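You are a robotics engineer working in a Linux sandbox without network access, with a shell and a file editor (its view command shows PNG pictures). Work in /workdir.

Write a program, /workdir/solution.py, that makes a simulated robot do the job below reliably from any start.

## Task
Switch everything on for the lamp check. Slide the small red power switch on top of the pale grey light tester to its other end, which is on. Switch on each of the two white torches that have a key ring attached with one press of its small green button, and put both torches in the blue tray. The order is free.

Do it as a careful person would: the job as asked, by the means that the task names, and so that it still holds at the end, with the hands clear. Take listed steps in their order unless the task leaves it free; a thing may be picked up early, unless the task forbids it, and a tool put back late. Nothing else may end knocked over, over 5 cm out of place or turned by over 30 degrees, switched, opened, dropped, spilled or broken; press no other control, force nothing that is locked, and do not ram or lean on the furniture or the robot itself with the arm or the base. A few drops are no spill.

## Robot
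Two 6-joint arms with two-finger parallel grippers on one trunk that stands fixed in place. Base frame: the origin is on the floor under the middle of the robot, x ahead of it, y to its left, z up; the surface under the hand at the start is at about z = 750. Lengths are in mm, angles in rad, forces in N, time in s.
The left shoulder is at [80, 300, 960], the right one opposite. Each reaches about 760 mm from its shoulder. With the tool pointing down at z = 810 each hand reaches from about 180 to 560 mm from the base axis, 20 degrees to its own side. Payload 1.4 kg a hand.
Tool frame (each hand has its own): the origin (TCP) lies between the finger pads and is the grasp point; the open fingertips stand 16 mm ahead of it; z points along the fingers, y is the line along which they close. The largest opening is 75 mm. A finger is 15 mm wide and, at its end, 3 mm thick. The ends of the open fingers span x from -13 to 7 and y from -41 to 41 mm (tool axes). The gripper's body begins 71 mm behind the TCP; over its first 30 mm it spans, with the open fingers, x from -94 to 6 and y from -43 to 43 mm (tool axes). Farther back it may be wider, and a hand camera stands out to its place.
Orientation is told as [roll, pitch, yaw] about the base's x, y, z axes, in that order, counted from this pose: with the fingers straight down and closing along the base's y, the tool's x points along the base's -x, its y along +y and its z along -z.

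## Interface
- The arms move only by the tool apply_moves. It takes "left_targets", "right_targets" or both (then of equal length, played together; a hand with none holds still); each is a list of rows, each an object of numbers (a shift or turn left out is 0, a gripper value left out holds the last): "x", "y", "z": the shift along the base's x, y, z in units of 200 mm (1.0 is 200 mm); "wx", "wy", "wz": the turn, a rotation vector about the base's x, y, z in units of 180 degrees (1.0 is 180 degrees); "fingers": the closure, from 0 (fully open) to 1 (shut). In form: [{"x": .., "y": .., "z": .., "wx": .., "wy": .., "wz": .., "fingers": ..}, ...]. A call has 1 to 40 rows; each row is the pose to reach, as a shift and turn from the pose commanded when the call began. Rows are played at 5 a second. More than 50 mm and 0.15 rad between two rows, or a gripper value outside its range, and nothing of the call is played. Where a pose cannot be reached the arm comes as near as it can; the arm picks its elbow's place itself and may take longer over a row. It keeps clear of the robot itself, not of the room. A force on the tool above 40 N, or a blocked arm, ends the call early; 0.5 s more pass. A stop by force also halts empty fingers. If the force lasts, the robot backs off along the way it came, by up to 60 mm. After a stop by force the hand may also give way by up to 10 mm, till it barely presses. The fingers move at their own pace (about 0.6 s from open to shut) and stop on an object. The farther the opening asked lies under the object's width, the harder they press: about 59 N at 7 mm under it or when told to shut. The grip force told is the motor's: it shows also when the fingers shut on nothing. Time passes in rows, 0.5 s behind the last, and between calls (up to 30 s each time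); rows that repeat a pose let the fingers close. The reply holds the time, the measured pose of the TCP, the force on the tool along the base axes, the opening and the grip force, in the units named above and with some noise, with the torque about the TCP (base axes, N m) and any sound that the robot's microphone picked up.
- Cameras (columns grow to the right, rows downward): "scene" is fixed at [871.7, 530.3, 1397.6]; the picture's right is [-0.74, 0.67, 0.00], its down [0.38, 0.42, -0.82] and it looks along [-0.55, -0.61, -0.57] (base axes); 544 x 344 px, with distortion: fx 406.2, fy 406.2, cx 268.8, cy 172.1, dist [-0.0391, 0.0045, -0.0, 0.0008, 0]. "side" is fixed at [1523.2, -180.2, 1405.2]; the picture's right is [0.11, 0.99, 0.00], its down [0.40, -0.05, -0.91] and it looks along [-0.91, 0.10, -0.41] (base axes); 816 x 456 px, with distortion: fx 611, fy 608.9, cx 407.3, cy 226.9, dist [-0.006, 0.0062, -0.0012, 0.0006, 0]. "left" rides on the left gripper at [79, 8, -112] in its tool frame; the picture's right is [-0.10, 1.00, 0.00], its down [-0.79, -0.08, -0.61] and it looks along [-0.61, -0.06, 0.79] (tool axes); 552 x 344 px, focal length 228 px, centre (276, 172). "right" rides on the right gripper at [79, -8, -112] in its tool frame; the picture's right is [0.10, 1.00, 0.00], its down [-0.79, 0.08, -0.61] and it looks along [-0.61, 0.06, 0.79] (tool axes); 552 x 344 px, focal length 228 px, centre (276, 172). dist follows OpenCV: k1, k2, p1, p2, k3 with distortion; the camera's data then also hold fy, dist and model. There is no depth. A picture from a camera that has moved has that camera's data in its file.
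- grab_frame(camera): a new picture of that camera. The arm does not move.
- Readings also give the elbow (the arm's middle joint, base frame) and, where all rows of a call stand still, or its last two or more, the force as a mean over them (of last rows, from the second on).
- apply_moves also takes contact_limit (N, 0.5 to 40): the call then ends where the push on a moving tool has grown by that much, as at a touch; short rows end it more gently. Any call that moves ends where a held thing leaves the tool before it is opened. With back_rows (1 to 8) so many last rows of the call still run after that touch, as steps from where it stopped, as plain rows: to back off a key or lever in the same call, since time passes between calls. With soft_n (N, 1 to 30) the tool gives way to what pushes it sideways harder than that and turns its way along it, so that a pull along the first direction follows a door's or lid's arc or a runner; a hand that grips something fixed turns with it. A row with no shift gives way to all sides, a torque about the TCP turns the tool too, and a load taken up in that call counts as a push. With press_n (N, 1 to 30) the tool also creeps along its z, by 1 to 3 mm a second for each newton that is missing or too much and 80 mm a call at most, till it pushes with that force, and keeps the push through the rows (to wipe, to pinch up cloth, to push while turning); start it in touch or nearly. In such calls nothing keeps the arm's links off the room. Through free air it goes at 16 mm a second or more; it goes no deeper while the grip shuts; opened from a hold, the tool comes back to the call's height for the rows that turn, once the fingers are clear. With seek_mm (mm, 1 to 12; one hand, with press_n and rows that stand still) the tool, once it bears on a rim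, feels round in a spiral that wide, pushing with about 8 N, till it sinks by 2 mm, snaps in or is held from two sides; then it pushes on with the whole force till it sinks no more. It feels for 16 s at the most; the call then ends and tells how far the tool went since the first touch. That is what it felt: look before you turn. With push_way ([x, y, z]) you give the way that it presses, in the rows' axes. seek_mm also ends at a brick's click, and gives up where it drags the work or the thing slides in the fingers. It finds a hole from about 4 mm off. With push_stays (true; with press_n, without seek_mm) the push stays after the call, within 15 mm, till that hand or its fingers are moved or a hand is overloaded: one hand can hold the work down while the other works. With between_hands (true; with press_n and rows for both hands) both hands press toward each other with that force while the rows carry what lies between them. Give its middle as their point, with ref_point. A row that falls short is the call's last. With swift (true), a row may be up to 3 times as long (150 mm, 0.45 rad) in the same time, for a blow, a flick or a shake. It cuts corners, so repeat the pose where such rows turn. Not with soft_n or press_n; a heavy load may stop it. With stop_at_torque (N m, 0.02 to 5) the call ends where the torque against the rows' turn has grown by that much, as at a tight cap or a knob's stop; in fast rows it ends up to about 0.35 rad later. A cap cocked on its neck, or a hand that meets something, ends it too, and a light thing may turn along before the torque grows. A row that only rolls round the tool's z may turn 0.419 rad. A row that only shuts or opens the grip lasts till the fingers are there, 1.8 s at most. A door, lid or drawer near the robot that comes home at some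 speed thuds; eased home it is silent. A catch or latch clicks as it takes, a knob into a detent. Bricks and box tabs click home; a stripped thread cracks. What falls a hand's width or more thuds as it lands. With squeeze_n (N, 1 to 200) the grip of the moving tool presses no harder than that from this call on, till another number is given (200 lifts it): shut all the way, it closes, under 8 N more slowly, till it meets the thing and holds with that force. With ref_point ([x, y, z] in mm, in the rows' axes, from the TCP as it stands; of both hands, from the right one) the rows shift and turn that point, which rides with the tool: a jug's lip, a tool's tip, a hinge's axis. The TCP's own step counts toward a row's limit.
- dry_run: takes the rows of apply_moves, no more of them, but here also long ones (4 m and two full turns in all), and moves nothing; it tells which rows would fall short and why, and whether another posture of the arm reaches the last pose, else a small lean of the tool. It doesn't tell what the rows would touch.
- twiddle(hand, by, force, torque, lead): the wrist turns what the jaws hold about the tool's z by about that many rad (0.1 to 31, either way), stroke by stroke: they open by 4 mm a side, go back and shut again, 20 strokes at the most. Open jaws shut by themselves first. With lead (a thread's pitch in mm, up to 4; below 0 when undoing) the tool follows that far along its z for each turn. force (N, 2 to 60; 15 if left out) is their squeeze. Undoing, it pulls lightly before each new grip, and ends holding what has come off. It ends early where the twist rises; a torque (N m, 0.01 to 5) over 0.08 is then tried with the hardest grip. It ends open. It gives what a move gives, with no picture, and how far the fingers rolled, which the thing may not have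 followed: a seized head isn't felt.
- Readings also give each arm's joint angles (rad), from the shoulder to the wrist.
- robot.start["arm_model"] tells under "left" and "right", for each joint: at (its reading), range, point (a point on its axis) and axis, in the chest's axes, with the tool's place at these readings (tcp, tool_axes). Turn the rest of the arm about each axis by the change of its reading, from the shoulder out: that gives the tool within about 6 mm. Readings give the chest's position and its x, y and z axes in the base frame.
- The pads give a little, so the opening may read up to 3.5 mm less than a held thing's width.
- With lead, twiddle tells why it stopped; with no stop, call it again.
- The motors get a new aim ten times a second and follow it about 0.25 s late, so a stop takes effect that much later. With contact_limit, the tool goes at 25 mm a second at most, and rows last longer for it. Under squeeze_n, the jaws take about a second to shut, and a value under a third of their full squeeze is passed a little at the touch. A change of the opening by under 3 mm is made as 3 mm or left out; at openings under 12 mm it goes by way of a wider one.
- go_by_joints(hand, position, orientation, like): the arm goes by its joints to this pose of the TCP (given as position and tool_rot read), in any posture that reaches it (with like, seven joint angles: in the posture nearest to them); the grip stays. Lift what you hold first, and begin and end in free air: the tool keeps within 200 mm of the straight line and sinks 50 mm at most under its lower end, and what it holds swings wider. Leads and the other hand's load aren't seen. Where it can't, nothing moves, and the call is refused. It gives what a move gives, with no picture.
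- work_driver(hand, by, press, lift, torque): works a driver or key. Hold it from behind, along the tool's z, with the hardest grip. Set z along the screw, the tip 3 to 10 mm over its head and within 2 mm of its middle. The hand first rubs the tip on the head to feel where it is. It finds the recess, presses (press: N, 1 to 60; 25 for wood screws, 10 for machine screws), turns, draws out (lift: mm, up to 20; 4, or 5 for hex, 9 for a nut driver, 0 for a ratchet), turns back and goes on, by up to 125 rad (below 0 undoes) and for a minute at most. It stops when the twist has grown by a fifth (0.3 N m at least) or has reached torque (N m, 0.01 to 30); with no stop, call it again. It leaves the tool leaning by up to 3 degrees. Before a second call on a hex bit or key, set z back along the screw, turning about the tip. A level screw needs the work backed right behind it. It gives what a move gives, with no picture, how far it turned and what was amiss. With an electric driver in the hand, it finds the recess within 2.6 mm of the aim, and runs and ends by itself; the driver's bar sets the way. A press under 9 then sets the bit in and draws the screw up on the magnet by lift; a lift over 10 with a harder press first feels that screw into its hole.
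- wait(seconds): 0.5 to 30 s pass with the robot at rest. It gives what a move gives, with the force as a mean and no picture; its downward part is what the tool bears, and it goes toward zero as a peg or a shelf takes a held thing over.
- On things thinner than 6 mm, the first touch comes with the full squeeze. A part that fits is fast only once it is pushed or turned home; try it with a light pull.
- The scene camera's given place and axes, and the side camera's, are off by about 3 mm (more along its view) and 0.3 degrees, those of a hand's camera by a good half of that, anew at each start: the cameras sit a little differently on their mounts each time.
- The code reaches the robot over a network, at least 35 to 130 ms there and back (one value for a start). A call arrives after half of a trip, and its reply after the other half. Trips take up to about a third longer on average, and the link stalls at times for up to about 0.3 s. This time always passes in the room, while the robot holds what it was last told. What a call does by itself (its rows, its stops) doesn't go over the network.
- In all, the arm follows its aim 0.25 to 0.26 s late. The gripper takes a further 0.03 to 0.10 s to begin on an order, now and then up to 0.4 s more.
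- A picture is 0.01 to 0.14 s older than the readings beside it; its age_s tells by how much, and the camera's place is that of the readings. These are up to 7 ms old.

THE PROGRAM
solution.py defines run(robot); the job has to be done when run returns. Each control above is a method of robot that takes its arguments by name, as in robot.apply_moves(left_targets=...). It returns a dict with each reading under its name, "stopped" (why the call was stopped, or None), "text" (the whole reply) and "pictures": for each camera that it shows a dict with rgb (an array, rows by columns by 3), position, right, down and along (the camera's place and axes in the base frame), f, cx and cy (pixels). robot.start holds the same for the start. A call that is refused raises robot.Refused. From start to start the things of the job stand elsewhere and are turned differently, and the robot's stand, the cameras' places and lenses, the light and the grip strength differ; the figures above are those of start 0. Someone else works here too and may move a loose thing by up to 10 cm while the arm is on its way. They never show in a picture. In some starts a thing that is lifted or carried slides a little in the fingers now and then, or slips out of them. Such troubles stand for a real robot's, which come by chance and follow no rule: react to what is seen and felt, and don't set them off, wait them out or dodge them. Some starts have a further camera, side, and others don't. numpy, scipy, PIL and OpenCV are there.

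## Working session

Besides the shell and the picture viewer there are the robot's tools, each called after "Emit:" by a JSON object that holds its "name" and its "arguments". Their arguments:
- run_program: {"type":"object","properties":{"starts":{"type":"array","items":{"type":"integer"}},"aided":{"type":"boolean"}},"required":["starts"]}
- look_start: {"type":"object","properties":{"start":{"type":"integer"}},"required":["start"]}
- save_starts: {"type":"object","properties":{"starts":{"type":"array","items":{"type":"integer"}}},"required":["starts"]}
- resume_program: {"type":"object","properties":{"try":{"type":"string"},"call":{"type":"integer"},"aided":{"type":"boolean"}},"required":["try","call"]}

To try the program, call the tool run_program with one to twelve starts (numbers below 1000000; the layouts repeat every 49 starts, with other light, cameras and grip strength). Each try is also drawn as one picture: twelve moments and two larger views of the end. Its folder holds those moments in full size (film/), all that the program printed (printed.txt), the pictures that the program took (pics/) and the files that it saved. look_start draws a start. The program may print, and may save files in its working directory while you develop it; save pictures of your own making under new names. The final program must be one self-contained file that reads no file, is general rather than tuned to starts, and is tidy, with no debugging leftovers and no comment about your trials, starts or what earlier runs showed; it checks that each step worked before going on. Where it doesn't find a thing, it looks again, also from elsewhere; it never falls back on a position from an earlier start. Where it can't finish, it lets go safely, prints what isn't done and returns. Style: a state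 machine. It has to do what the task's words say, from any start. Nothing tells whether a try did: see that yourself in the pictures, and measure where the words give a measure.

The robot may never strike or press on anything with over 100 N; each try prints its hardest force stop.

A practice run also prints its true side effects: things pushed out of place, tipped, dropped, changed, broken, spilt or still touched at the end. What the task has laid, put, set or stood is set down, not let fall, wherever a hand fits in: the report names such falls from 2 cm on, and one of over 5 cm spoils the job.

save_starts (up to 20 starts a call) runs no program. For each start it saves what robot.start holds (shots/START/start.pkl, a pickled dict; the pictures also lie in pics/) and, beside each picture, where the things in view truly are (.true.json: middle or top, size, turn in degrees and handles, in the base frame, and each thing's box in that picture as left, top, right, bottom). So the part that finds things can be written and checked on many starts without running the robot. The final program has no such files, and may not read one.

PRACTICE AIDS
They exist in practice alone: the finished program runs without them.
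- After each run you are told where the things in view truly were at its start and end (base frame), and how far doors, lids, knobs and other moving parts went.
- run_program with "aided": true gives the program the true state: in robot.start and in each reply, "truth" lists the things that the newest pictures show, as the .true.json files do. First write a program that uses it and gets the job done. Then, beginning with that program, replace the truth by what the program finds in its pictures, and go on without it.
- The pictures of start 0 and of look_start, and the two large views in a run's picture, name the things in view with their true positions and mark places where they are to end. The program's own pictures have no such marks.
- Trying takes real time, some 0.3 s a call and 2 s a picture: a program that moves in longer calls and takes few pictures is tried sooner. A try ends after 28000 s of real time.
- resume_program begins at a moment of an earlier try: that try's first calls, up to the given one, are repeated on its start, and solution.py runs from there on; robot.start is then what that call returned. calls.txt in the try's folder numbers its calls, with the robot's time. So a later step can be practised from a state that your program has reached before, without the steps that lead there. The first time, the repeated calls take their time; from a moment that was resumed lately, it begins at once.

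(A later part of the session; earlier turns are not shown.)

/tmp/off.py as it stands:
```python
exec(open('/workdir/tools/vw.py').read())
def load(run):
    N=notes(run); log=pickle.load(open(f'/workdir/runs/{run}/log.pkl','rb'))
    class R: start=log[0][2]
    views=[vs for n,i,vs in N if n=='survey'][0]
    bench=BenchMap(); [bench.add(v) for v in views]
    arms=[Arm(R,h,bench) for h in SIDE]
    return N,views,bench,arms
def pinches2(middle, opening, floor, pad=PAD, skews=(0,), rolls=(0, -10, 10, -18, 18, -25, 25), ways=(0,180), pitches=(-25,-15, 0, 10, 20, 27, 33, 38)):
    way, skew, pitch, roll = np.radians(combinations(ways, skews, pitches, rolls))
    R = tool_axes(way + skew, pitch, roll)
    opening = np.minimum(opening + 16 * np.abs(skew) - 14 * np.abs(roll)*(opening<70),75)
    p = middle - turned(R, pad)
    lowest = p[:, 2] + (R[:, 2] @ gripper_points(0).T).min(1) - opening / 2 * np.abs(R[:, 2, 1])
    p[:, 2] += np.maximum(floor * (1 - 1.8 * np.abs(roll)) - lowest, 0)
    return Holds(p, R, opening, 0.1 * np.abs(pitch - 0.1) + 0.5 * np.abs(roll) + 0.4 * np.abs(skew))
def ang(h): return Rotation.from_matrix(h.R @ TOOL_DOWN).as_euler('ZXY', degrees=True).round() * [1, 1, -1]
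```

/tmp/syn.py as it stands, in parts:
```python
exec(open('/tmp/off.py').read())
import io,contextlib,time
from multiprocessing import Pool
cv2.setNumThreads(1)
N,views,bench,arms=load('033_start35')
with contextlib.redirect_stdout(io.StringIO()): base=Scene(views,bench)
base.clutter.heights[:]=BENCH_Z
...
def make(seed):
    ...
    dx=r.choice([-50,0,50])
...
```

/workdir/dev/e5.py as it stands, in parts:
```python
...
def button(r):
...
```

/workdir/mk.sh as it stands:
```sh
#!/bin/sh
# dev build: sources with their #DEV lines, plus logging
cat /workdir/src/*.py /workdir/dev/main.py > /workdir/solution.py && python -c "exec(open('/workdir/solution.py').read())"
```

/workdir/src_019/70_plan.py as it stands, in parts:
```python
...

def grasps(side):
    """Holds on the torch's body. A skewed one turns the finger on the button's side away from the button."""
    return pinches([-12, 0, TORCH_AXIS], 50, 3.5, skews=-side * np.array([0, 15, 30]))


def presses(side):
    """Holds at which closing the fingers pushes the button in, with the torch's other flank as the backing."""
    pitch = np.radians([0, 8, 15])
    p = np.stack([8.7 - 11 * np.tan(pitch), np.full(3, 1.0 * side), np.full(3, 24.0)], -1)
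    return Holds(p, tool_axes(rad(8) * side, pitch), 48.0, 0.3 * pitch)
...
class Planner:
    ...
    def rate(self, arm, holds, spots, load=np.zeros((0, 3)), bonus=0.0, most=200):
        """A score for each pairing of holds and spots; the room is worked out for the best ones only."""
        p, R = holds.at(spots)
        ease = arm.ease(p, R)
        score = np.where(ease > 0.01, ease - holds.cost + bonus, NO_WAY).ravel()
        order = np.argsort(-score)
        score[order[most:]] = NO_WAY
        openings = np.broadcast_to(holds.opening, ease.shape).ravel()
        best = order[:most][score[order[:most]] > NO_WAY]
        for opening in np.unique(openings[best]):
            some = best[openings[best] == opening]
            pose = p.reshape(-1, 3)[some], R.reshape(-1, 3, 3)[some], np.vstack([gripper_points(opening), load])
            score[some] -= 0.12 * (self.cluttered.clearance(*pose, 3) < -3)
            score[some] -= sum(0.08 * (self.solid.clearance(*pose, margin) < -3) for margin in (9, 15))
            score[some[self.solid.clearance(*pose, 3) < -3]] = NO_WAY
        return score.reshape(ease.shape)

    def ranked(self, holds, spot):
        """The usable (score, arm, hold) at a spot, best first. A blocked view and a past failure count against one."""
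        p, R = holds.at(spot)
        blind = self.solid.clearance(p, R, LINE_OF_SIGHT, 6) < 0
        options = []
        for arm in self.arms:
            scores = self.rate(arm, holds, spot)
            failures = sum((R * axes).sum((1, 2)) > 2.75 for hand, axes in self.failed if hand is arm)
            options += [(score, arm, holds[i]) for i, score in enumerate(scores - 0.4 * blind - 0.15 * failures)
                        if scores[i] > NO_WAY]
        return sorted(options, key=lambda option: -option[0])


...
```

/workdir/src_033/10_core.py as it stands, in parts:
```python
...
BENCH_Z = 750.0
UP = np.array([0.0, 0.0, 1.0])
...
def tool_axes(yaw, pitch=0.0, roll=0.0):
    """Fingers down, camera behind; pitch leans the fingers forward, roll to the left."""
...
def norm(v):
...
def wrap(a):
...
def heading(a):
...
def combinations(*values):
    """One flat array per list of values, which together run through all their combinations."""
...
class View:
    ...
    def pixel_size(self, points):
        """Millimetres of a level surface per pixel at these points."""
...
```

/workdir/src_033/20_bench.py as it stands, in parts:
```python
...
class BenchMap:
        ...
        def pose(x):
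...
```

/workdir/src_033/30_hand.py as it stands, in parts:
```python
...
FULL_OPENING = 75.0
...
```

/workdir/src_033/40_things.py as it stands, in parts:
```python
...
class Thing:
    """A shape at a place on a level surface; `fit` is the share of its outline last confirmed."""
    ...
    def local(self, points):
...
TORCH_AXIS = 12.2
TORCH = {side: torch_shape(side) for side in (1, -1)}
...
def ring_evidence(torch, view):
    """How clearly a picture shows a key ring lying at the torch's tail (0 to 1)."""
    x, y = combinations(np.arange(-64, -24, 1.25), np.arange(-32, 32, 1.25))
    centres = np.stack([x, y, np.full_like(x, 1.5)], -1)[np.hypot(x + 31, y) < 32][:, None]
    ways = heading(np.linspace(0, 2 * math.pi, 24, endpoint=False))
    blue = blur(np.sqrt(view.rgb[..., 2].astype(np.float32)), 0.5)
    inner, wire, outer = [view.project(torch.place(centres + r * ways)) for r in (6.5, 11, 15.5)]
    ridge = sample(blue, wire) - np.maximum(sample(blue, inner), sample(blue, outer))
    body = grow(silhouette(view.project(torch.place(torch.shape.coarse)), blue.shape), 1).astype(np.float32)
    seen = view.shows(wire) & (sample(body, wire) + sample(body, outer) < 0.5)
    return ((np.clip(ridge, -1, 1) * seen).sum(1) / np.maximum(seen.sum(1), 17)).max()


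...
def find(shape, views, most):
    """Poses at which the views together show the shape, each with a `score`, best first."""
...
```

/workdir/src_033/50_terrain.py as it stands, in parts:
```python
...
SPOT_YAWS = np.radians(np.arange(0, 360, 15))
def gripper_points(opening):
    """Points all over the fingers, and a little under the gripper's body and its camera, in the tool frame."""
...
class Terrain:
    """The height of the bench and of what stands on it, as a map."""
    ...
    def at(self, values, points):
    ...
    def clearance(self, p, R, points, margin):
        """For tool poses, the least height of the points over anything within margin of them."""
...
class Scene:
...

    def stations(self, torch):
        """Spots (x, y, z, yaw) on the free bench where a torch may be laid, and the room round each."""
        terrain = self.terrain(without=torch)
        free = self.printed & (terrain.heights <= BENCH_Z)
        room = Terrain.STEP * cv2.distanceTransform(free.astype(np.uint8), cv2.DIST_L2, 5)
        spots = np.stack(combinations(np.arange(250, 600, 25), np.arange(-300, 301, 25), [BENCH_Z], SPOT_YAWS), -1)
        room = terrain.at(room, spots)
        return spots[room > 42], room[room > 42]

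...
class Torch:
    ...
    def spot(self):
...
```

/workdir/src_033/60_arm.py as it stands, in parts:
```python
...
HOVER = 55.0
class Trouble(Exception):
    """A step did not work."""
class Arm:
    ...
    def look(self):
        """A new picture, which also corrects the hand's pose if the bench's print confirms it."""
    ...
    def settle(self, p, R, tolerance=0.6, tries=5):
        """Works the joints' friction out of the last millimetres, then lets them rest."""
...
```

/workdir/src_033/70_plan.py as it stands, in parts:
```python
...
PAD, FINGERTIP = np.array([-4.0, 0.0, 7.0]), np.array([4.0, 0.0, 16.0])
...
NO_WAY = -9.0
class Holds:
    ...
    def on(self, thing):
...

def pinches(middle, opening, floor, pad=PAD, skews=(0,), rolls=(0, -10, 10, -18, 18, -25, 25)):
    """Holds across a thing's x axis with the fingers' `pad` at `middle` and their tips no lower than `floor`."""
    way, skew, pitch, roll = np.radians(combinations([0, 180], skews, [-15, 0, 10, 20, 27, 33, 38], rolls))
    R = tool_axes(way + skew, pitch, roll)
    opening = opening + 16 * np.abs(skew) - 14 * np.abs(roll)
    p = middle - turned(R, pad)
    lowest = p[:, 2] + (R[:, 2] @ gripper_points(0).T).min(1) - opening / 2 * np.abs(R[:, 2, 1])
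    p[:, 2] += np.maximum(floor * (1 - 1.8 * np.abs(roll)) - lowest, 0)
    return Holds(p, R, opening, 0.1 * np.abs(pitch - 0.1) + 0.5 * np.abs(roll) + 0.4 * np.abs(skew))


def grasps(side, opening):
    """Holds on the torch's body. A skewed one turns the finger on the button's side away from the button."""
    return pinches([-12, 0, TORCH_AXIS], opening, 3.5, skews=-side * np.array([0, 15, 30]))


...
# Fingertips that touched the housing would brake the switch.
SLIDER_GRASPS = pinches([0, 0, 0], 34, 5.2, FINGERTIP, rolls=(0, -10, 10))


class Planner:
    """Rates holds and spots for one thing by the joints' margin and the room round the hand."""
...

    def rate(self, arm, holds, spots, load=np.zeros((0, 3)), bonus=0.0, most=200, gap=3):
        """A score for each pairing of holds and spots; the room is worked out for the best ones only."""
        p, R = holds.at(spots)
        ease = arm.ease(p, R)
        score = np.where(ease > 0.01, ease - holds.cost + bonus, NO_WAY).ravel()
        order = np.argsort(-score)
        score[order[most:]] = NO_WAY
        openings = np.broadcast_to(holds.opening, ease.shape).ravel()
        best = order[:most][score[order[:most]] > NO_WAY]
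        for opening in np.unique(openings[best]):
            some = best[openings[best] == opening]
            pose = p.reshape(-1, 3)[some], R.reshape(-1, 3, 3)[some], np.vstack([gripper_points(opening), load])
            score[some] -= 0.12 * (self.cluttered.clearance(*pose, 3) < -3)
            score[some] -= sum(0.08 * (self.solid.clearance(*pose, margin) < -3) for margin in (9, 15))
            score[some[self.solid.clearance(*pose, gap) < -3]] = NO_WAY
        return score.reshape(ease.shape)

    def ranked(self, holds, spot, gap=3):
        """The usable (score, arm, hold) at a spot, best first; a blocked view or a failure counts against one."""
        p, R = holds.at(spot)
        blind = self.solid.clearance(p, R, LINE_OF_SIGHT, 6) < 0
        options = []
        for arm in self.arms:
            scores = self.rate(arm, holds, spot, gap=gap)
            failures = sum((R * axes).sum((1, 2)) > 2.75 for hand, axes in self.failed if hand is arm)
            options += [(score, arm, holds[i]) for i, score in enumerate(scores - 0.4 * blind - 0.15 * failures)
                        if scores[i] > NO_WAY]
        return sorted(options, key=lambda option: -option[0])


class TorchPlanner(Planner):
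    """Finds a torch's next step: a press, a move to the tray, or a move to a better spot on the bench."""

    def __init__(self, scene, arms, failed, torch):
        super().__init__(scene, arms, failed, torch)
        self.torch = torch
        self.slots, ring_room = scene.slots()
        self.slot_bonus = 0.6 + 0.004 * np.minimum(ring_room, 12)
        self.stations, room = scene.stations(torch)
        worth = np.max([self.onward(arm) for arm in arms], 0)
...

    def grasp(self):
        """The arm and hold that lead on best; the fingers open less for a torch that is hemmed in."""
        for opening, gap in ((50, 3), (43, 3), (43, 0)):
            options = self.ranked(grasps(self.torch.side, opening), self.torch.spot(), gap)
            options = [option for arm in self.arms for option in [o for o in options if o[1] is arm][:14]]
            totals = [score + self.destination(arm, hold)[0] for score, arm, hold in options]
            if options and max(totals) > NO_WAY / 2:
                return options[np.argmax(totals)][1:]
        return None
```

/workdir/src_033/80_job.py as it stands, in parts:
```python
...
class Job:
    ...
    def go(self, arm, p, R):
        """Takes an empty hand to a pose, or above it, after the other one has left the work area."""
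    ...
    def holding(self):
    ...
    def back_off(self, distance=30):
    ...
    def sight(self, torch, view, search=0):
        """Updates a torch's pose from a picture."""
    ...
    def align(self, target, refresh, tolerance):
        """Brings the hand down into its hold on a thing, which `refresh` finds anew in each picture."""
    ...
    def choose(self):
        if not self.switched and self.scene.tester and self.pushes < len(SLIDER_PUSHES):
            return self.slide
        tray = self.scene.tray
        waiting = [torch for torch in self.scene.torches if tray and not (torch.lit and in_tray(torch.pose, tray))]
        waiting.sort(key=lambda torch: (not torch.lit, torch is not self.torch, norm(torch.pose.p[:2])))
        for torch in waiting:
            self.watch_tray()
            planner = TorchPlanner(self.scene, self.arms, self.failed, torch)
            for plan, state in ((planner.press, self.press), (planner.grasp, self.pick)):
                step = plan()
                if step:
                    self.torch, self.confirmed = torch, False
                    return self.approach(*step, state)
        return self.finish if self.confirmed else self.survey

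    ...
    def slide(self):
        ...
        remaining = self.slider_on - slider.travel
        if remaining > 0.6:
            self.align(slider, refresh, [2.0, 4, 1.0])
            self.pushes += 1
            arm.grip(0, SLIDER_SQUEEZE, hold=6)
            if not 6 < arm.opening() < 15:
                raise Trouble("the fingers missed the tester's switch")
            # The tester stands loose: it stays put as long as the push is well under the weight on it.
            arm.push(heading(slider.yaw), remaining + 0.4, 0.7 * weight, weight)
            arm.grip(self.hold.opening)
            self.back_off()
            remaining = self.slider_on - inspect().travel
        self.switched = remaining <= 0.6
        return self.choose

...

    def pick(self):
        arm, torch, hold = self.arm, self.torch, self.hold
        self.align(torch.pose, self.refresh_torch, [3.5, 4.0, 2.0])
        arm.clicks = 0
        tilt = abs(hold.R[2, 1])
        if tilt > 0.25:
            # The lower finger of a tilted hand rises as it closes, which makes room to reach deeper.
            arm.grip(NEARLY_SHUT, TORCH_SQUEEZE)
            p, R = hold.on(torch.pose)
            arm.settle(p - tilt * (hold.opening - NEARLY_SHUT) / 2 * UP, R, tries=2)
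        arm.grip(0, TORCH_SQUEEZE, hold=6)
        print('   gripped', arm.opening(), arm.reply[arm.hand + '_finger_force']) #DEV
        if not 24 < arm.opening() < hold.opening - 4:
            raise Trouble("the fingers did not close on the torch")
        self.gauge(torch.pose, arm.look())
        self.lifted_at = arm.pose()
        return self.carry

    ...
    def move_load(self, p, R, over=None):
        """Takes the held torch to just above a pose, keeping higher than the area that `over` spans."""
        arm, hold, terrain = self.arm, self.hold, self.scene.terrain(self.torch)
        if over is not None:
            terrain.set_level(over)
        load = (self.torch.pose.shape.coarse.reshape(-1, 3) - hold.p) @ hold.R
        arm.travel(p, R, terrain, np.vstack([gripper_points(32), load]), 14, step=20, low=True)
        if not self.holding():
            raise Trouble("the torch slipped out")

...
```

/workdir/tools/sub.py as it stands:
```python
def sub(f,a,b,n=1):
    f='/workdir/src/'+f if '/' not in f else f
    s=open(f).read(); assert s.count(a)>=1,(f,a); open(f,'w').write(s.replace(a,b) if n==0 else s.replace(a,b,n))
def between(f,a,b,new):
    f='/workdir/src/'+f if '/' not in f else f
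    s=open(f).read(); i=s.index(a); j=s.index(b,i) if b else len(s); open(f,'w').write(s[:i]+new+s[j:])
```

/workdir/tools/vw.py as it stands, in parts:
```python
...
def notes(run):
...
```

```bash
cd /workdir; python - <<'P'
import sys; sys.path.insert(0,'tools')
from sub import *
f='src/70_plan.py'
sub(f,'''def pinches(middle, opening, floor, pad=PAD, skews=(0,), rolls=(0, -10, 10, -18, 18, -25, 25)):
    """Holds across a thing's x axis with the fingers' `pad` at `middle` and their tips no lower than `floor`."""
    way, skew, pitch, roll = np.radians(combinations([0, 180], skews, [-15, 0, 10, 20, 27, 33, 38], rolls))
    R = tool_axes(way + skew, pitch, roll)
    opening = opening + 16 * np.abs(skew) - 14 * np.abs(roll)
''','''def pinches(middle, opening, floor, pad=PAD, ways=(0, 180), skews=(0,), rolls=(0, -10, 10, -18, 18, -25, 25)):
    """Holds with the fingers' `pad` at `middle` and their tips no lower than `floor`; way 0 closes along y."""
    way, skew, pitch, roll = np.radians(combinations(ways, skews, [-15, 0, 10, 20, 27, 33, 38], rolls))
    R = tool_axes(way + skew, pitch, roll)
    opening = np.clip(opening + 16 * np.abs(skew) - 14 * np.abs(roll), 0, FULL_OPENING)
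''')
sub(f,'''def grasps(side, opening):
    """Holds on the torch's body. A skewed one turns the finger on the button's side away from the button."""
    return pinches([-12, 0, TORCH_AXIS], opening, 3.5, skews=-side * np.array([0, 15, 30]))
''','''def grasps(side):
    """Sets of holds for lifting a torch, the surest first; the later ones serve where it is hemmed in."""
    # A skewed hold turns the finger on the button's side away from the button.
    body = [pinches([-12, 0, TORCH_AXIS], opening, 3.5, skews=-side * np.array([0, 15, 30])) for opening in (50, 43)]
    head = [pinches([26, 2 * side, TORCH_AXIS], opening, 3.5) for opening in (44, 38)]
    ends = pinches([0, side, TORCH_AXIS], 80, 3.5, ways=(90, 270), rolls=(0, -5, 5, -10, 10))
    # Leaning toward the tail, the finger there would pass over its low tip.
    return body[0], head[0], body[1], ends[ends.R[:, 0, 2] > -0.1], head[1]
''')
sub(f,'''SLIDER_GRASPS = pinches([0, 0, 0], 34, 5.2, FINGERTIP, rolls=(0, -10, 10))
''','''SLIDER_GRASPS = pinches([0, 0, 0], 34, 5.2, FINGERTIP, rolls=(0, -10, 10))
NUDGES = [pinches([x, 0, 6], 0, 4, FINGERTIP * UP, ways=range(0, 360, 30)) for x in (-46, 46)]
''')
sub(f,'''bonus=0.0, most=200, gap=3):''','''bonus=0.0, most=400):''')
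sub(f,'''self.solid.clearance(*pose, gap) < -3]] = NO_WAY''','''self.solid.clearance(*pose, 3) < -3]] = NO_WAY''')
sub(f,'''    def ranked(self, holds, spot, gap=3):''','''    def ranked(self, holds, spot):''')
sub(f,'''self.rate(arm, holds, spot, gap=gap)''','''self.rate(arm, holds, spot)''')
sub(f,'''    """Finds a torch's next step: a press, a move to the tray, or a move to a better spot on the bench."""''',
'''    """Finds a torch's next step: a press, a move to the tray or to a better spot on the bench, or a nudge."""''')
s=open(f).read(); i=s.index('    def grasp(self):')
s=s[:i]+'''    def pushing_path(self, arm, hold):
        """The best (score, shifts of the hand) for pushing the torch into the open from this hold at one end."""
        inward = self.torch.pose.yaw + math.pi * (hold.p[0] > 0)
        ways = heading(inward + np.radians([-50, -25, 0, 25, 50]))
        paths = 12 * heading(inward) + ways[:, None] * np.arange(0, 41, 10)[:, None]
        spots = self.torch.spot() + paths @ np.eye(3, 4)
        room = self.scene.room(self.torch, spots[:, -1])
        scores = self.rate(arm, hold, spots).min(1) + np.where(room > 16, np.minimum(room, 50) / 40, NO_WAY)
        return scores.max(), paths[scores.argmax()]

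    def leading_on(self, options, sequel):
        """Of the better options of each arm, the (arm, hold) that does best together with its sequel."""
        options = [option for arm in self.arms for option in [o for o in options if o[1] is arm][:14]]
        totals = [score + sequel(arm, hold)[0] for score, arm, hold in options]
        return options[np.argmax(totals)][1:] if options and max(totals) > NO_WAY / 2 else None

    def grasp(self):
        steps = (self.leading_on(self.ranked(holds, self.torch.spot()), self.destination)
                 for holds in grasps(self.torch.side))
        return next(filter(None, steps), None)

    def nudge(self):
        beside = Planner(self.scene, self.arms, self.failed, None)
        options = [option for holds in NUDGES for option in beside.ranked(holds, self.torch.spot())[:7]]
        return self.leading_on(options, self.pushing_path)


'''
open(f,'w').write(s)

f='src/50_terrain.py'
sub(f,'''    def stations(self, torch):
        """Spots (x, y, z, yaw) on the free bench where a torch may be laid, and the room round each."""
        terrain = self.terrain(without=torch)
        free = self.printed & (terrain.heights <= BENCH_Z)
        room = Terrain.STEP * cv2.distanceTransform(free.astype(np.uint8), cv2.DIST_L2, 5)
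        spots = np.stack(combinations(np.arange(250, 600, 25), np.arange(-300, 301, 25), [BENCH_Z], SPOT_YAWS), -1)
        room = terrain.at(room, spots)
''','''    def room(self, torch, points):
        """How far the bench is free round these points, apart from the torch."""
        terrain = self.terrain(without=torch)
        free = self.printed & (terrain.heights <= BENCH_Z)
        return Terrain.STEP * terrain.at(cv2.distanceTransform(free.astype(np.uint8), cv2.DIST_L2, 5), points)

    def stations(self, torch):
        """Spots (x, y, z, yaw) on the free bench where a torch may be laid, and the room round each."""
        spots = np.stack(combinations(np.arange(250, 600, 25), np.arange(-300, 301, 25), [BENCH_Z], SPOT_YAWS), -1)
        room = self.room(torch, spots)
''')

f='src/40_things.py'
sub(f,'''    x, y = combinations(np.arange(-64, -24, 1.25), np.arange(-32, 32, 1.25))
    centres = np.stack([x, y, np.full_like(x, 1.5)], -1)[np.hypot(x + 31, y) < 32][:, None]
''','''    x, y = combinations(np.arange(-66, -8, 1.25), np.arange(-35, 35, 1.25))
    centres = np.stack([x, y, np.full_like(x, 1.5)], -1)[np.hypot(x + 31, y) < 35][:, None]
''')

f='src/80_job.py'
sub(f,'''            for plan, state in ((planner.press, self.press), (planner.grasp, self.pick)):''',
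'''            for plan, state in ((planner.press, self.press), (planner.grasp, self.pick), (planner.nudge, self.nudge)):''')
sub(f,'''    def pick(self):
        arm, torch, hold = self.arm, self.torch, self.hold
        self.align(torch.pose, self.refresh_torch, [3.5, 4.0, 2.0])
''','''    def nudge(self):
        """Pushes a hemmed-in torch by one end, with shut fingers, to where it has more room."""
        arm, torch = self.arm, self.torch
        self.align(torch.pose, self.refresh_torch, [3.0, 3.0, 2.0])
        score, path = TorchPlanner(self.scene, self.arms, self.failed, torch).pushing_path(arm, self.hold)
        if score < NO_WAY / 2:
            raise Trouble("there is no room to push the torch into")
        before, (p, R) = torch.pose, self.hold.on(torch.pose)
        for shift in path:
            arm.settle(p + shift, R, 2.0, 2)
            print('   nudged', (arm.pose()[0] - p - shift).round(1), arm.reply[arm.hand + '_ft_force']) #DEV
        torch.pose = Thing(before.shape, before.p + 0.6 * path[-1], before.yaw)
        self.back_off()
        self.go(arm, torch.pose.p + HOVER * UP, R)
        self.sight(torch, arm.look(), search=40)
        if norm(torch.pose.p - before.p) < 5:
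            raise Trouble("the fingers did not move the torch")
        return self.choose

    def pick(self):
        arm, torch, hold = self.arm, self.torch, self.hold
        self.align(torch.pose, self.refresh_torch, [3.0, 3.0, 2.0])
''')
sub(f,'''        if not 24 < arm.opening() < hold.opening - 4:''','''        if not self.holding() or arm.opening() > hold.opening - 4:''')
sub(f,'''np.vstack([gripper_points(32), load])''','''np.vstack([gripper_points(arm.opening()), load])''')
sub(f,'''remaining + 0.4, 0.7''','''remaining + 2.0, 0.7''')
P
cat > /tmp/s2.py <<'P'
exec(open('/tmp/syn.py').read())
res=pickle.load(open('/tmp/s1.pkl','rb'))
seeds=[r[0] for r in res if r[3] and not r[3]['b50']]
def job(seed):
    sc,g1,g2=make(seed); t=sc.torches[0]
    t0=time.time()
    pl=TorchPlanner(sc,arms,[],t)
    g=pl.grasp(); t1=time.time(); n=pl.nudge(); t2=time.time()
    return seed,round(g1),round(g2),t.spot()[:2].round(),round(math.degrees(wrap(t.pose.yaw))),g and (g[0].hand,g[1].p.round(),ang(g[1]),int(g[1].opening)), n and (n[0].hand,n[1].p.round(),ang(n[1]),round(pl.pushing_path(*n)[0],2),t.pose.local(t.pose.p+pl.pushing_path(*n)[1][-1]).round()),round(t1-t0,1),round(t2-t1,1)
with Pool(2) as P: out=P.map(job,seeds,5)
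print(len(out),'no grasp',sum(not o[5] for o in out),'neither',sum(not o[5] and not o[6] for o in out),'no nudge',sum(not o[6] for o in out))
for o in out:
    if not o[5]: print(*o)
P
time python /tmp/s2.py
```

```text
86 no grasp 29 neither 17 no nudge 34
4 180 15 [580.  -6.] -71 None ('left', array([-54.,  -4.,  19.]), array([30.,  0., 33.]), np.float64(0.84), array([48., 17.,  0.])) 0.2 0.0
179 185 18 [656.  -1.] -17 None None 0.1 0.0
216 303 2 [ 540. -129.] 37 None ('right', array([-53.,   4.,  20.]), array([ -0., -18.,  27.]), np.float64(1.2), array([38., 31.,  0.])) 0.2 0.0
217 7 218 [610. 182.] 1 None ('left', array([-53.,   0.,  20.]), array([-0.,  0., 27.]), np.float64(1.34), array([ 38., -31.,   0.])) 0.2 0.0
249 6 174 [652. 183.] 5 None None 0.2 0.0
330 237 4 [599. -67.] 64 None None 0.2 0.0
392 283 7 [ 576. -104.] -136 None None 0.2 0.0
438 27 235 [687. 173.] -169 None None 0.2 0.0
706 7 325 [676. 176.] -73 None None 0.2 0.0
1169 167 5 [649.   3.] 56 None None 0.1 0.0
1246 283 4 [613. -94.] 171 None None 0.2 0.0
1248 255 32 [646. -71.] -18 None None 0.2 0.0
1266 284 2 [ 543. -111.] 90 None ('right', array([-55.,   5.,  19.]), array([-30.,   0.,  38.]), np.float64(1.03), array([ 38., -31.,   0.])) 0.2 0.0
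1304 19 196 [678. 167.] -99 None ('left', array([ 47., -10.,  18.]), array([60., 25., 33.]), np.float64(0.32), array([-52.,  -0.,   0.])) 0.2 0.0
1649 37 218 [688. 148.] -86 None None 0.1 0.0
1786 2 170 [616. 186.] 170 None ('left', array([55.,  6., 18.]), array([180.,  25.,  33.]), np.float64(1.01), array([-38.,  31.,   0.])) 0.2 0.0
2003 261 24 [685. -90.] 73 None None 0.1 0.0
2048 286 6 [ 682. -111.] 44 None None 0.2 0.0
2272 274 25 [674. -94.] -134 None None 0.1 0.0
2380 268 0 [583. -96.] 83 None None 0.2 0.0
2388 182 5 [434.   1.] -24 None ('right', array([-46.,  -3.,  22.]), array([90.,  0., 10.]), np.float64(1.1), array([38., 31.,  0.])) 0.2 0.1
2423 16 307 [685. 198.] 87 None None 0.2 0.0
2474 214 10 [316. -43.] 76 None ('right', array([-53.,   0.,  20.]), array([-0.,  0., 27.]), np.float64(1.35), array([38., 31.,  0.])) 0.2 0.1
2496 267 8 [579. -86.] -30 None ('left', array([-56.,   0.,  19.]), array([-0.,  0., 38.]), np.float64(1.33), array([38., 31.,  0.])) 0.2 0.0
2519 215 5 [645. -39.] 137 None None 0.1 0.0
2520 327 8 [ 598. -139.] -173 None ('right', array([52., -3., 21.]), array([-120.,  -25.,   -0.]), np.float64(1.12), array([-38., -31.,   0.])) 0.2 0.0
2578 6 361 [686. 209.] -53 None None 0.2 0.0
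2583 274 18 [606. -95.] 150 None ('right', array([-42.,   7.,  20.]), array([-90., -18.,  27.]), np.float64(1.06), array([ 38., -31.,   0.])) 0.2 0.0
2607 34 419 [687. 155.] -98 None ('left', array([ 47., -10.,  18.]), array([60., 25., 33.]), np.float64(0.34), array([-48., -17.,   0.])) 0.2 0.0
real	0m20.021s
user	0m31.891s
sys	0m0.227s
```

```bash
cd /workdir; python - <<'P'
import sys; sys.path.insert(0,'tools')
from sub import *
f='src/70_plan.py'
sub(f,'''NUDGES = [pinches([x, 0, 6], 0, 4, FINGERTIP * UP, ways=range(0, 360, 30)) for x in (-46, 46)]
''','''NUDGES = [pinches([x, 0, 6], 0, 4, FINGERTIP * UP, range(0, 360, 20), rolls=range(-45, 46, 15)) for x in (-46, 46)]
''')
P
time python /tmp/s2.py | cut -c1-200 | head -40
```

```text
86 no grasp 29 neither 14 no nudge 30
4 180 15 [580.  -6.] -71 None ('left', array([-53.,  -6.,  19.]), array([40.,  0., 33.]), np.float64(0.8), array([48., 17.,  0.])) 0.2 0.0
179 185 18 [656.  -1.] -17 None ('left', array([-56.,   9.,  15.]), array([ -0., -45.,  38.]), np.float64(1.0), array([38., 31.,  0.])) 0.1 0.0
216 303 2 [ 540. -129.] 37 None ('right', array([-53.,   6.,  19.]), array([-20., -15.,  33.]), np.float64(1.21), array([38., 31.,  0.])) 0.2 0.1
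217 7 218 [610. 182.] 1 None ('left', array([-53.,   0.,  20.]), array([-0.,  0., 27.]), np.float64(1.34), array([ 38., -31.,   0.])) 0.2 0.0
249 6 174 [652. 183.] 5 None None 0.2 0.0
330 237 4 [599. -67.] 64 None None 0.2 0.0
392 283 7 [ 576. -104.] -136 None None 0.2 0.0
438 27 235 [687. 173.] -169 None None 0.2 0.0
706 7 325 [676. 176.] -73 None ('left', array([ 46., -12.,  17.]), array([-20.,  45., -15.]), np.float64(0.45), array([-48.,  17.,   0.])) 0.2 0.0
1169 167 5 [649.   3.] 56 None None 0.1 0.0
1246 283 4 [613. -94.] 171 None None 0.2 0.0
1248 255 32 [646. -71.] -18 None None 0.2 0.0
1266 284 2 [ 543. -111.] 90 None ('right', array([-55.,   3.,  19.]), array([-20.,   0.,  38.]), np.float64(1.11), array([ 38., -31.,   0.])) 0.2 0.1
1304 19 196 [678. 167.] -99 None ('left', array([ 48., -10.,  18.]), array([80., 15., 38.]), np.float64(0.4), array([-52.,  -0.,   0.])) 0.1 0.0
1649 37 218 [688. 148.] -86 None ('left', array([ 46., -12.,  17.]), array([-20.,  45., -15.]), np.float64(0.4), array([-52.,   0.,   0.])) 0.1 0.0
1786 2 170 [616. 186.] 170 None ('left', array([53.,  5., 19.]), array([100.,  30., -15.]), np.float64(0.98), array([-38.,  31.,   0.])) 0.2 0.0
2003 261 24 [685. -90.] 73 None None 0.1 0.0
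2048 286 6 [ 682. -111.] 44 None None 0.2 0.0
2272 274 25 [674. -94.] -134 None None 0.1 0.0
2380 268 0 [583. -96.] 83 None None 0.2 0.0
2388 182 5 [434.   1.] -24 None ('right', array([-46.,  -3.,  22.]), array([80.,  0., 10.]), np.float64(1.1), array([38., 31.,  0.])) 0.2 0.1
2423 16 307 [685. 198.] 87 None None 0.2 0.0
2474 214 10 [316. -43.] 76 None ('right', array([-53.,   0.,  20.]), array([-0.,  0., 27.]), np.float64(1.35), array([38., 31.,  0.])) 0.2 0.1
2496 267 8 [579. -86.] -30 None ('left', array([-56.,   0.,  19.]), array([-0.,  0., 38.]), np.float64(1.33), array([38., 31.,  0.])) 0.2 0.0
2519 215 5 [645. -39.] 137 None None 0.1 0.0
2520 327 8 [ 598. -139.] -173 None ('left', array([ 47., -12.,  17.]), array([60., 30., 38.]), np.float64(0.88), array([-38., -31.,   0.])) 0.2 0.0
2578 6 361 [686. 209.] -53 None None 0.2 0.0
2583 274 18 [606. -95.] 150 None ('right', array([-43.,   8.,  20.]), array([160.,  30.,  -0.]), np.float64(0.96), array([ 38., -31.,   0.])) 0.2 0.0
2607 34 419 [687. 155.] -98 None ('left', array([ 46., -11.,  17.]), array([-0., 45., -0.]), np.float64(0.5), array([-48., -17.,   0.])) 0.2 0.0
real	0m20.694s
user	0m33.527s
sys	0m0.184s
```

```bash
cd /workdir; cat > /tmp/d1.py <<'P'
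exec(open('/tmp/off.py').read())
from multiprocessing import Pool
import os,re
cv2.setNumThreads(1)
runs=sorted(os.path.basename(os.path.dirname(f)) for f in glob.glob('/workdir/runs/03[013]_*/notes.pkl')+glob.glob('/workdir/runs/029_*/notes.pkl'))
def job(run):
    vs=[vs for n,i,vs in notes(run) if n=='survey'][0]
    out=[]
    for t in find(TORCH[1],vs,24):
        if t.score<0.25: break
        if any(norm(t.p-o[0])<28 for o in out): continue
        out.append((t.p,round(math.degrees(wrap(t.yaw))),round(t.score,2),round(max([ring_evidence(t,v) for v in vs if v.pixel_size(t.p)<2.4],default=0),2)))
    return run,out
with Pool(2) as P:
    for run,out in P.imap(job,runs):
        print(run,' | '.join(f'{p[0]:.0f},{p[1]:.0f} {s:.2f} r{r:.2f}' for p,y,s,r in out),flush=True)
P
time python /tmp/d1.py; ./mk.sh
```

```text
029_start49 424,74 0.66 r0.99 | 645,35 0.54 r0.83 | 669,129 0.28 r0.23 | 743,61 0.27 r0.42
029_start50 374,215 0.59 r0.91 | 507,-11 0.59 r1.00 | 635,147 0.26 r0.50
029_start51 511,-7 0.64 r1.00 | 652,-104 0.52 r0.98 | 672,89 0.32 r0.28 | 686,47 0.31 r0.31
029_start52 465,29 0.62 r1.00 | 588,14 0.56 r1.00 | 663,185 0.28 r0.24
029_start53 540,94 0.68 r1.00 | 413,175 0.66 r0.98 | 636,99 0.27 r0.50
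029_start54 376,-89 0.65 r1.00 | 541,24 0.58 r0.98
029_start55 459,137 0.69 r1.00 | 606,153 0.60 r1.00 | 723,190 0.40 r0.30 | 735,149 0.32 r0.27
029_start56 507,76 0.67 r1.00 | 639,-41 0.56 r0.97 | 721,133 0.29 r0.06 | 686,627 0.28 r0.00
029_start57 386,82 0.71 r1.00 | 519,101 0.65 r1.00 | 622,181 0.34 r0.29
029_start58 471,119 0.67 r1.00 | 662,131 0.66 r1.00 | 731,191 0.27 r0.36
029_start59 368,-117 0.64 r1.00 | 594,-58 0.56 r0.94
029_start910041 389,-22 0.71 r0.97 | 549,-59 0.61 r1.00 | 634,99 0.26 r0.27 | 693,63 0.26 r0.25
030_start49 424,74 0.67 r1.00 | 645,35 0.54 r0.87 | 669,129 0.28 r0.24 | 743,61 0.26 r0.42
030_start55 459,137 0.71 r1.00 | 606,153 0.62 r0.96 | 723,189 0.40 r0.31 | 735,149 0.32 r0.28 | 645,-466 0.26 r0.41
030_start60 627,109 0.68 r1.00 | 530,46 0.62 r1.00 | 719,91 0.32 r0.24 | 733,50 0.28 r0.23 | 653,-558 0.25 r0.18
030_start61 337,24 0.78 r1.00 | 474,-109 0.63 r1.00
030_start62 389,-22 0.70 r0.98 | 548,-60 0.59 r1.00 | 634,97 0.27 r0.30
030_start63 521,-124 0.67 r1.00 | 603,-21 0.57 r0.88
030_start64 465,132 0.70 r1.00 | 458,-54 0.66 r0.99 | 634,97 0.26 r0.28
030_start65 597,-140 0.62 r1.00 | 530,5 0.60 r1.00 | 673,131 0.26 r0.30
030_start66 460,50 0.70 r1.00 | 600,150 0.57 r0.92
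030_start67 525,93 0.67 r1.00 | 596,-44 0.61 r1.00 | 688,571 0.38 r0.15
030_start68 360,-31 0.70 r1.00 | 594,-89 0.64 r1.00
030_start69 417,-43 0.70 r0.97 | 596,45 0.62 r0.97 | 627,629 0.32 r0.00
031_start123456 374,94 0.67 r1.00 | 572,-16 0.55 r0.98 | 673,188 0.38 r0.23 | 741,113 0.37 r0.36 | 686,148 0.34 r0.28
031_start654321 593,135 0.67 r1.00 | 398,123 0.63 r0.98 | 686,97 0.31 r0.41 | 672,134 0.30 r0.33
031_start70 509,104 0.68 r0.98 | 648,215 0.61 r0.82 | 792,111 0.30 r0.36
031_start71 455,24 0.74 r1.00 | 578,50 0.56 r1.00 | 689,573 0.35 r0.00 | 736,47 0.30 r0.30 | 725,85 0.30 r0.24
031_start72 364,41 0.71 r1.00 | 554,149 0.60 r0.48 | 634,98 0.25 r0.29
031_start73 593,135 0.63 r1.00 | 397,123 0.62 r1.00 | 254,653 0.29 r0.00 | 685,99 0.26 r0.37
031_start74 374,94 0.67 r1.00 | 570,-17 0.59 r1.00 | 780,199 0.33 r0.00 | 664,174 0.32 r0.30 | 741,111 0.30 r0.21 | 690,138 0.28 r0.38
031_start75 371,7 0.73 r1.00 | 507,48 0.70 r1.00 | 774,258 0.29 r0.22 | 664,185 0.27 r0.33
031_start76 337,78 0.72 r0.98 | 433,201 0.69 r1.00 | 276,570 0.33 r0.00
031_start77 390,-3 0.72 r1.00 | 515,29 0.63 r1.00 | 642,572 0.28 r0.30
031_start777700 648,215 0.69 r0.94 | 508,105 0.68 r1.00 | 723,181 0.49 r0.28 | 740,141 0.29 r0.28
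031_start78 429,-103 0.70 r1.00 | 594,4 0.59 r1.00
033_start30 608,17 0.62 r0.96 | 537,-22 0.60 r1.00 | 721,132 0.34 r0.24 | 734,98 0.26 r0.30
033_start35 623,122 0.56 r1.00 | 457,-0 0.51 r0.92
033_start36 423,139 0.66 r0.95 | 572,187 0.48 r0.94 | 673,136 0.31 r0.31 | 686,98 0.29 r0.29
real	1m30.741s
user	2m55.214s
sys	0m1.332s
```

Emit:
{"name": "run_program", "arguments": {"starts": [35,36]}}

```text
start 35: the program ran to its end; ended at 465 s after 318 calls; force stops 0; side effects: none; picture: runs/034_start35/film.png
truly, at the start (base frame, mm): tester power slider middle [547.0, 221.0, 817.0], slid to 0.0 (shut 0.0, open 10.0); torch middle [457.0, 0.0, 762.0], turned -179.0 degrees; blue parts tray middle [442.0, -129.0, 770.0], turned -162.0 degrees; torch middle [622.0, 121.0, 762.0], turned -146.0 degrees; light tester middle [490.0, 250.0, 781.0], turned -90.0 degrees; press ram middle [690.0, 470.0, 910.0], slid to -0.0 (shut 0.0, open 52.0); press lever middle [639.0, 512.0, 1002.0], turned to -0.0 degrees (shut 0.0, open 100.0); mating upper half middle [674.0, 137.0, 757.0], turned 46.0 degrees; index card middle [610.0, -570.0, 751.0], turned 90.0 degrees; lower shell middle [685.0, 99.0, 757.0], turned 67.0 degrees; hair tie middle [767.0, -362.0, 811.0], turned 90.0 degrees; microfibre cloth middle [398.0, -663.0, 753.0], its own corners [[506.0, -765.0, 753.0], [501.0, -561.0, 753.0], [295.0, -565.0, 753.0], [300.0, -769.0, 754.0]], 100% lying open; tuck box lid middle [770.0, -370.0, 804.0], turned to -0.0 degrees (shut 0.0, open 150.0); tuck box middle [767.0, -370.0, 777.0], turned 90.0 degrees; light module middle [684.0, 39.0, 757.0], turned -131.0 degrees; mating upper half middle [749.0, 135.0, 755.0], turned 161.0 degrees
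truly, at the end (base frame, mm): tester power slider middle [557.0, 221.0, 817.0], slid to 10.0 (shut 0.0, open 10.0); torch button middle [434.0, -82.0, 771.0], slid to -0.0 (shut 0.0, open 1.0); torch middle [428.0, -93.0, 767.0], turned 122.0 degrees; blue parts tray middle [442.0, -127.0, 770.0], turned -162.0 degrees; torch middle [435.0, -171.0, 767.0], turned -71.0 degrees; light tester middle [490.0, 250.0, 781.0], turned -90.0 degrees; press ram middle [690.0, 470.0, 910.0], slid to -0.0 (shut 0.0, open 52.0); mating upper half middle [674.0, 137.0, 757.0], turned 46.0 degrees; press lever middle [639.0, 512.0, 1002.0], turned to -0.0 degrees (shut 0.0, open 100.0); lower shell middle [685.0, 99.0, 757.0], turned 67.0 degrees; index card middle [610.0, -570.0, 751.0], turned 90.0 degrees; hair tie middle [767.0, -362.0, 811.0], turned 90.0 degrees; microfibre cloth middle [398.0, -663.0, 753.0], its own corners [[506.0, -765.0, 753.0], [501.0, -561.0, 753.0], [295.0, -565.0, 753.0], [300.0, -769.0, 754.0]], 100% lying open; tuck box lid middle [770.0, -370.0, 804.0], turned to -0.0 degrees (shut 0.0, open 150.0); tuck box middle [767.0, -370.0, 777.0], turned 90.0 degrees; light module middle [684.0, 39.0, 757.0], turned -131.0 degrees
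truly, parts that move: tester power slider slides from 0 (shut) to 10 (open) mm: 0 at the start, 0 to 10 on the way, 10 at the end; press ram slides from 0 (shut) to 52 (open) mm: -0 at the start, -0 to -0 on the way, -0 at the end; press lever turns from 0 (shut) to 100 (open) degrees: -0 at the start, -0 to -0 on the way, -0 at the end; tuck box lid turns from 0 (shut) to 150 (open) degrees: -0 at the start, -0 to -0 on the way, -0 at the end; torch button slides from 0 (shut) to 1 (open) mm: -0 at the start, -0 to -0 on the way, -0 at the end
Done.

start 36: the program ran to its end; ended at 333 s after 229 calls; force stops 0; side effects: none; picture: runs/034_start36/film.png
truly, at the start (base frame, mm): tester power slider middle [547.0, 221.0, 817.0], slid to 0.0 (shut 0.0, open 10.0); torch middle [423.0, 138.0, 762.0], turned -31.0 degrees; blue parts tray middle [387.0, -234.0, 770.0], turned -63.0 degrees; torch middle [573.0, 188.0, 762.0], turned 3.0 degrees; light tester middle [490.0, 250.0, 781.0], turned -90.0 degrees; press ram middle [690.0, 470.0, 910.0], slid to -0.0 (shut 0.0, open 52.0); mating upper half middle [670.0, 138.0, 757.0], turned 41.0 degrees; press lever middle [639.0, 512.0, 1002.0], turned to -0.0 degrees (shut 0.0, open 100.0); index card middle [610.0, -570.0, 751.0], turned 90.0 degrees; lower shell middle [685.0, 99.0, 757.0], turned 71.0 degrees; hair tie middle [767.0, -362.0, 811.0], turned 90.0 degrees; microfibre cloth middle [398.0, -663.0, 753.0], its own corners [[506.0, -765.0, 753.0], [501.0, -561.0, 753.0], [295.0, -565.0, 753.0], [300.0, -769.0, 754.0]], 100% lying open; tuck box lid middle [770.0, -370.0, 804.0], turned to -0.0 degrees (shut 0.0, open 150.0); tuck box middle [767.0, -370.0, 777.0],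 turned 90.0 degrees; light module middle [684.0, 39.0, 757.0], turned -131.0 degrees; mating upper half middle [749.0, 135.0, 755.0], turned 161.0 degrees
truly, at the end (base frame, mm): tester power slider middle [557.0, 221.0, 817.0], slid to 10.0 (shut 0.0, open 10.0); torch middle [421.0, -222.0, 766.0], turned 27.0 degrees; blue parts tray middle [387.0, -234.0, 770.0], turned -63.0 degrees; torch middle [363.0, -272.0, 766.0], turned -48.0 degrees; light tester middle [490.0, 250.0, 781.0], turned -90.0 degrees; mating upper half middle [670.0, 138.0, 757.0], turned 41.0 degrees; press ram middle [690.0, 470.0, 910.0], slid to -0.0 (shut 0.0, open 52.0); press lever middle [639.0, 512.0, 1002.0], turned to -0.0 degrees (shut 0.0, open 100.0); lower shell middle [685.0, 99.0, 757.0], turned 71.0 degrees; index card middle [610.0, -570.0, 751.0], turned 90.0 degrees; hair tie middle [767.0, -362.0, 811.0], turned 90.0 degrees; microfibre cloth middle [398.0, -663.0, 753.0], its own corners [[506.0, -765.0, 753.0], [501.0, -561.0, 753.0], [295.0, -565.0, 753.0], [300.0, -769.0, 754.0]], 100% lying open; tuck box lid middle [770.0, -370.0, 804.0], turned to -0.0 degrees (shut 0.0, open 150.0); tuck box middle [767.0, -370.0, 777.0], turned 90.0 degrees; light module middle [684.0, 39.0, 757.0], turned -131.0 degrees; mating upper half middle [749.0, 135.0, 755.0], turned 161.0 degrees
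truly, parts that move: tester power slider slides from 0 (shut) to 10 (open) mm: 0 at the start, 0 to 10 on the way, 10 at the end; press ram slides from 0 (shut) to 52 (open) mm: -0 at the start, -0 to -0 on the way, -0 at the end; press lever turns from 0 (shut) to 100 (open) degrees: -0 at the start, -0 to -0 on the way, -0 at the end; tuck box lid turns from 0 (shut) to 150 (open) degrees: -0 at the start, -0 to -0 on the way, -0 at the end; torch button slides from 0 (shut) to 1 (open) mm: -0 at the start, -0 to -0 on the way, -0 at the end; screwdriver direction slider slides from 0 (shut) to 7 (open) mm: 0 at the start, 0 to 0 on the way, 0 at the end
Done.
```

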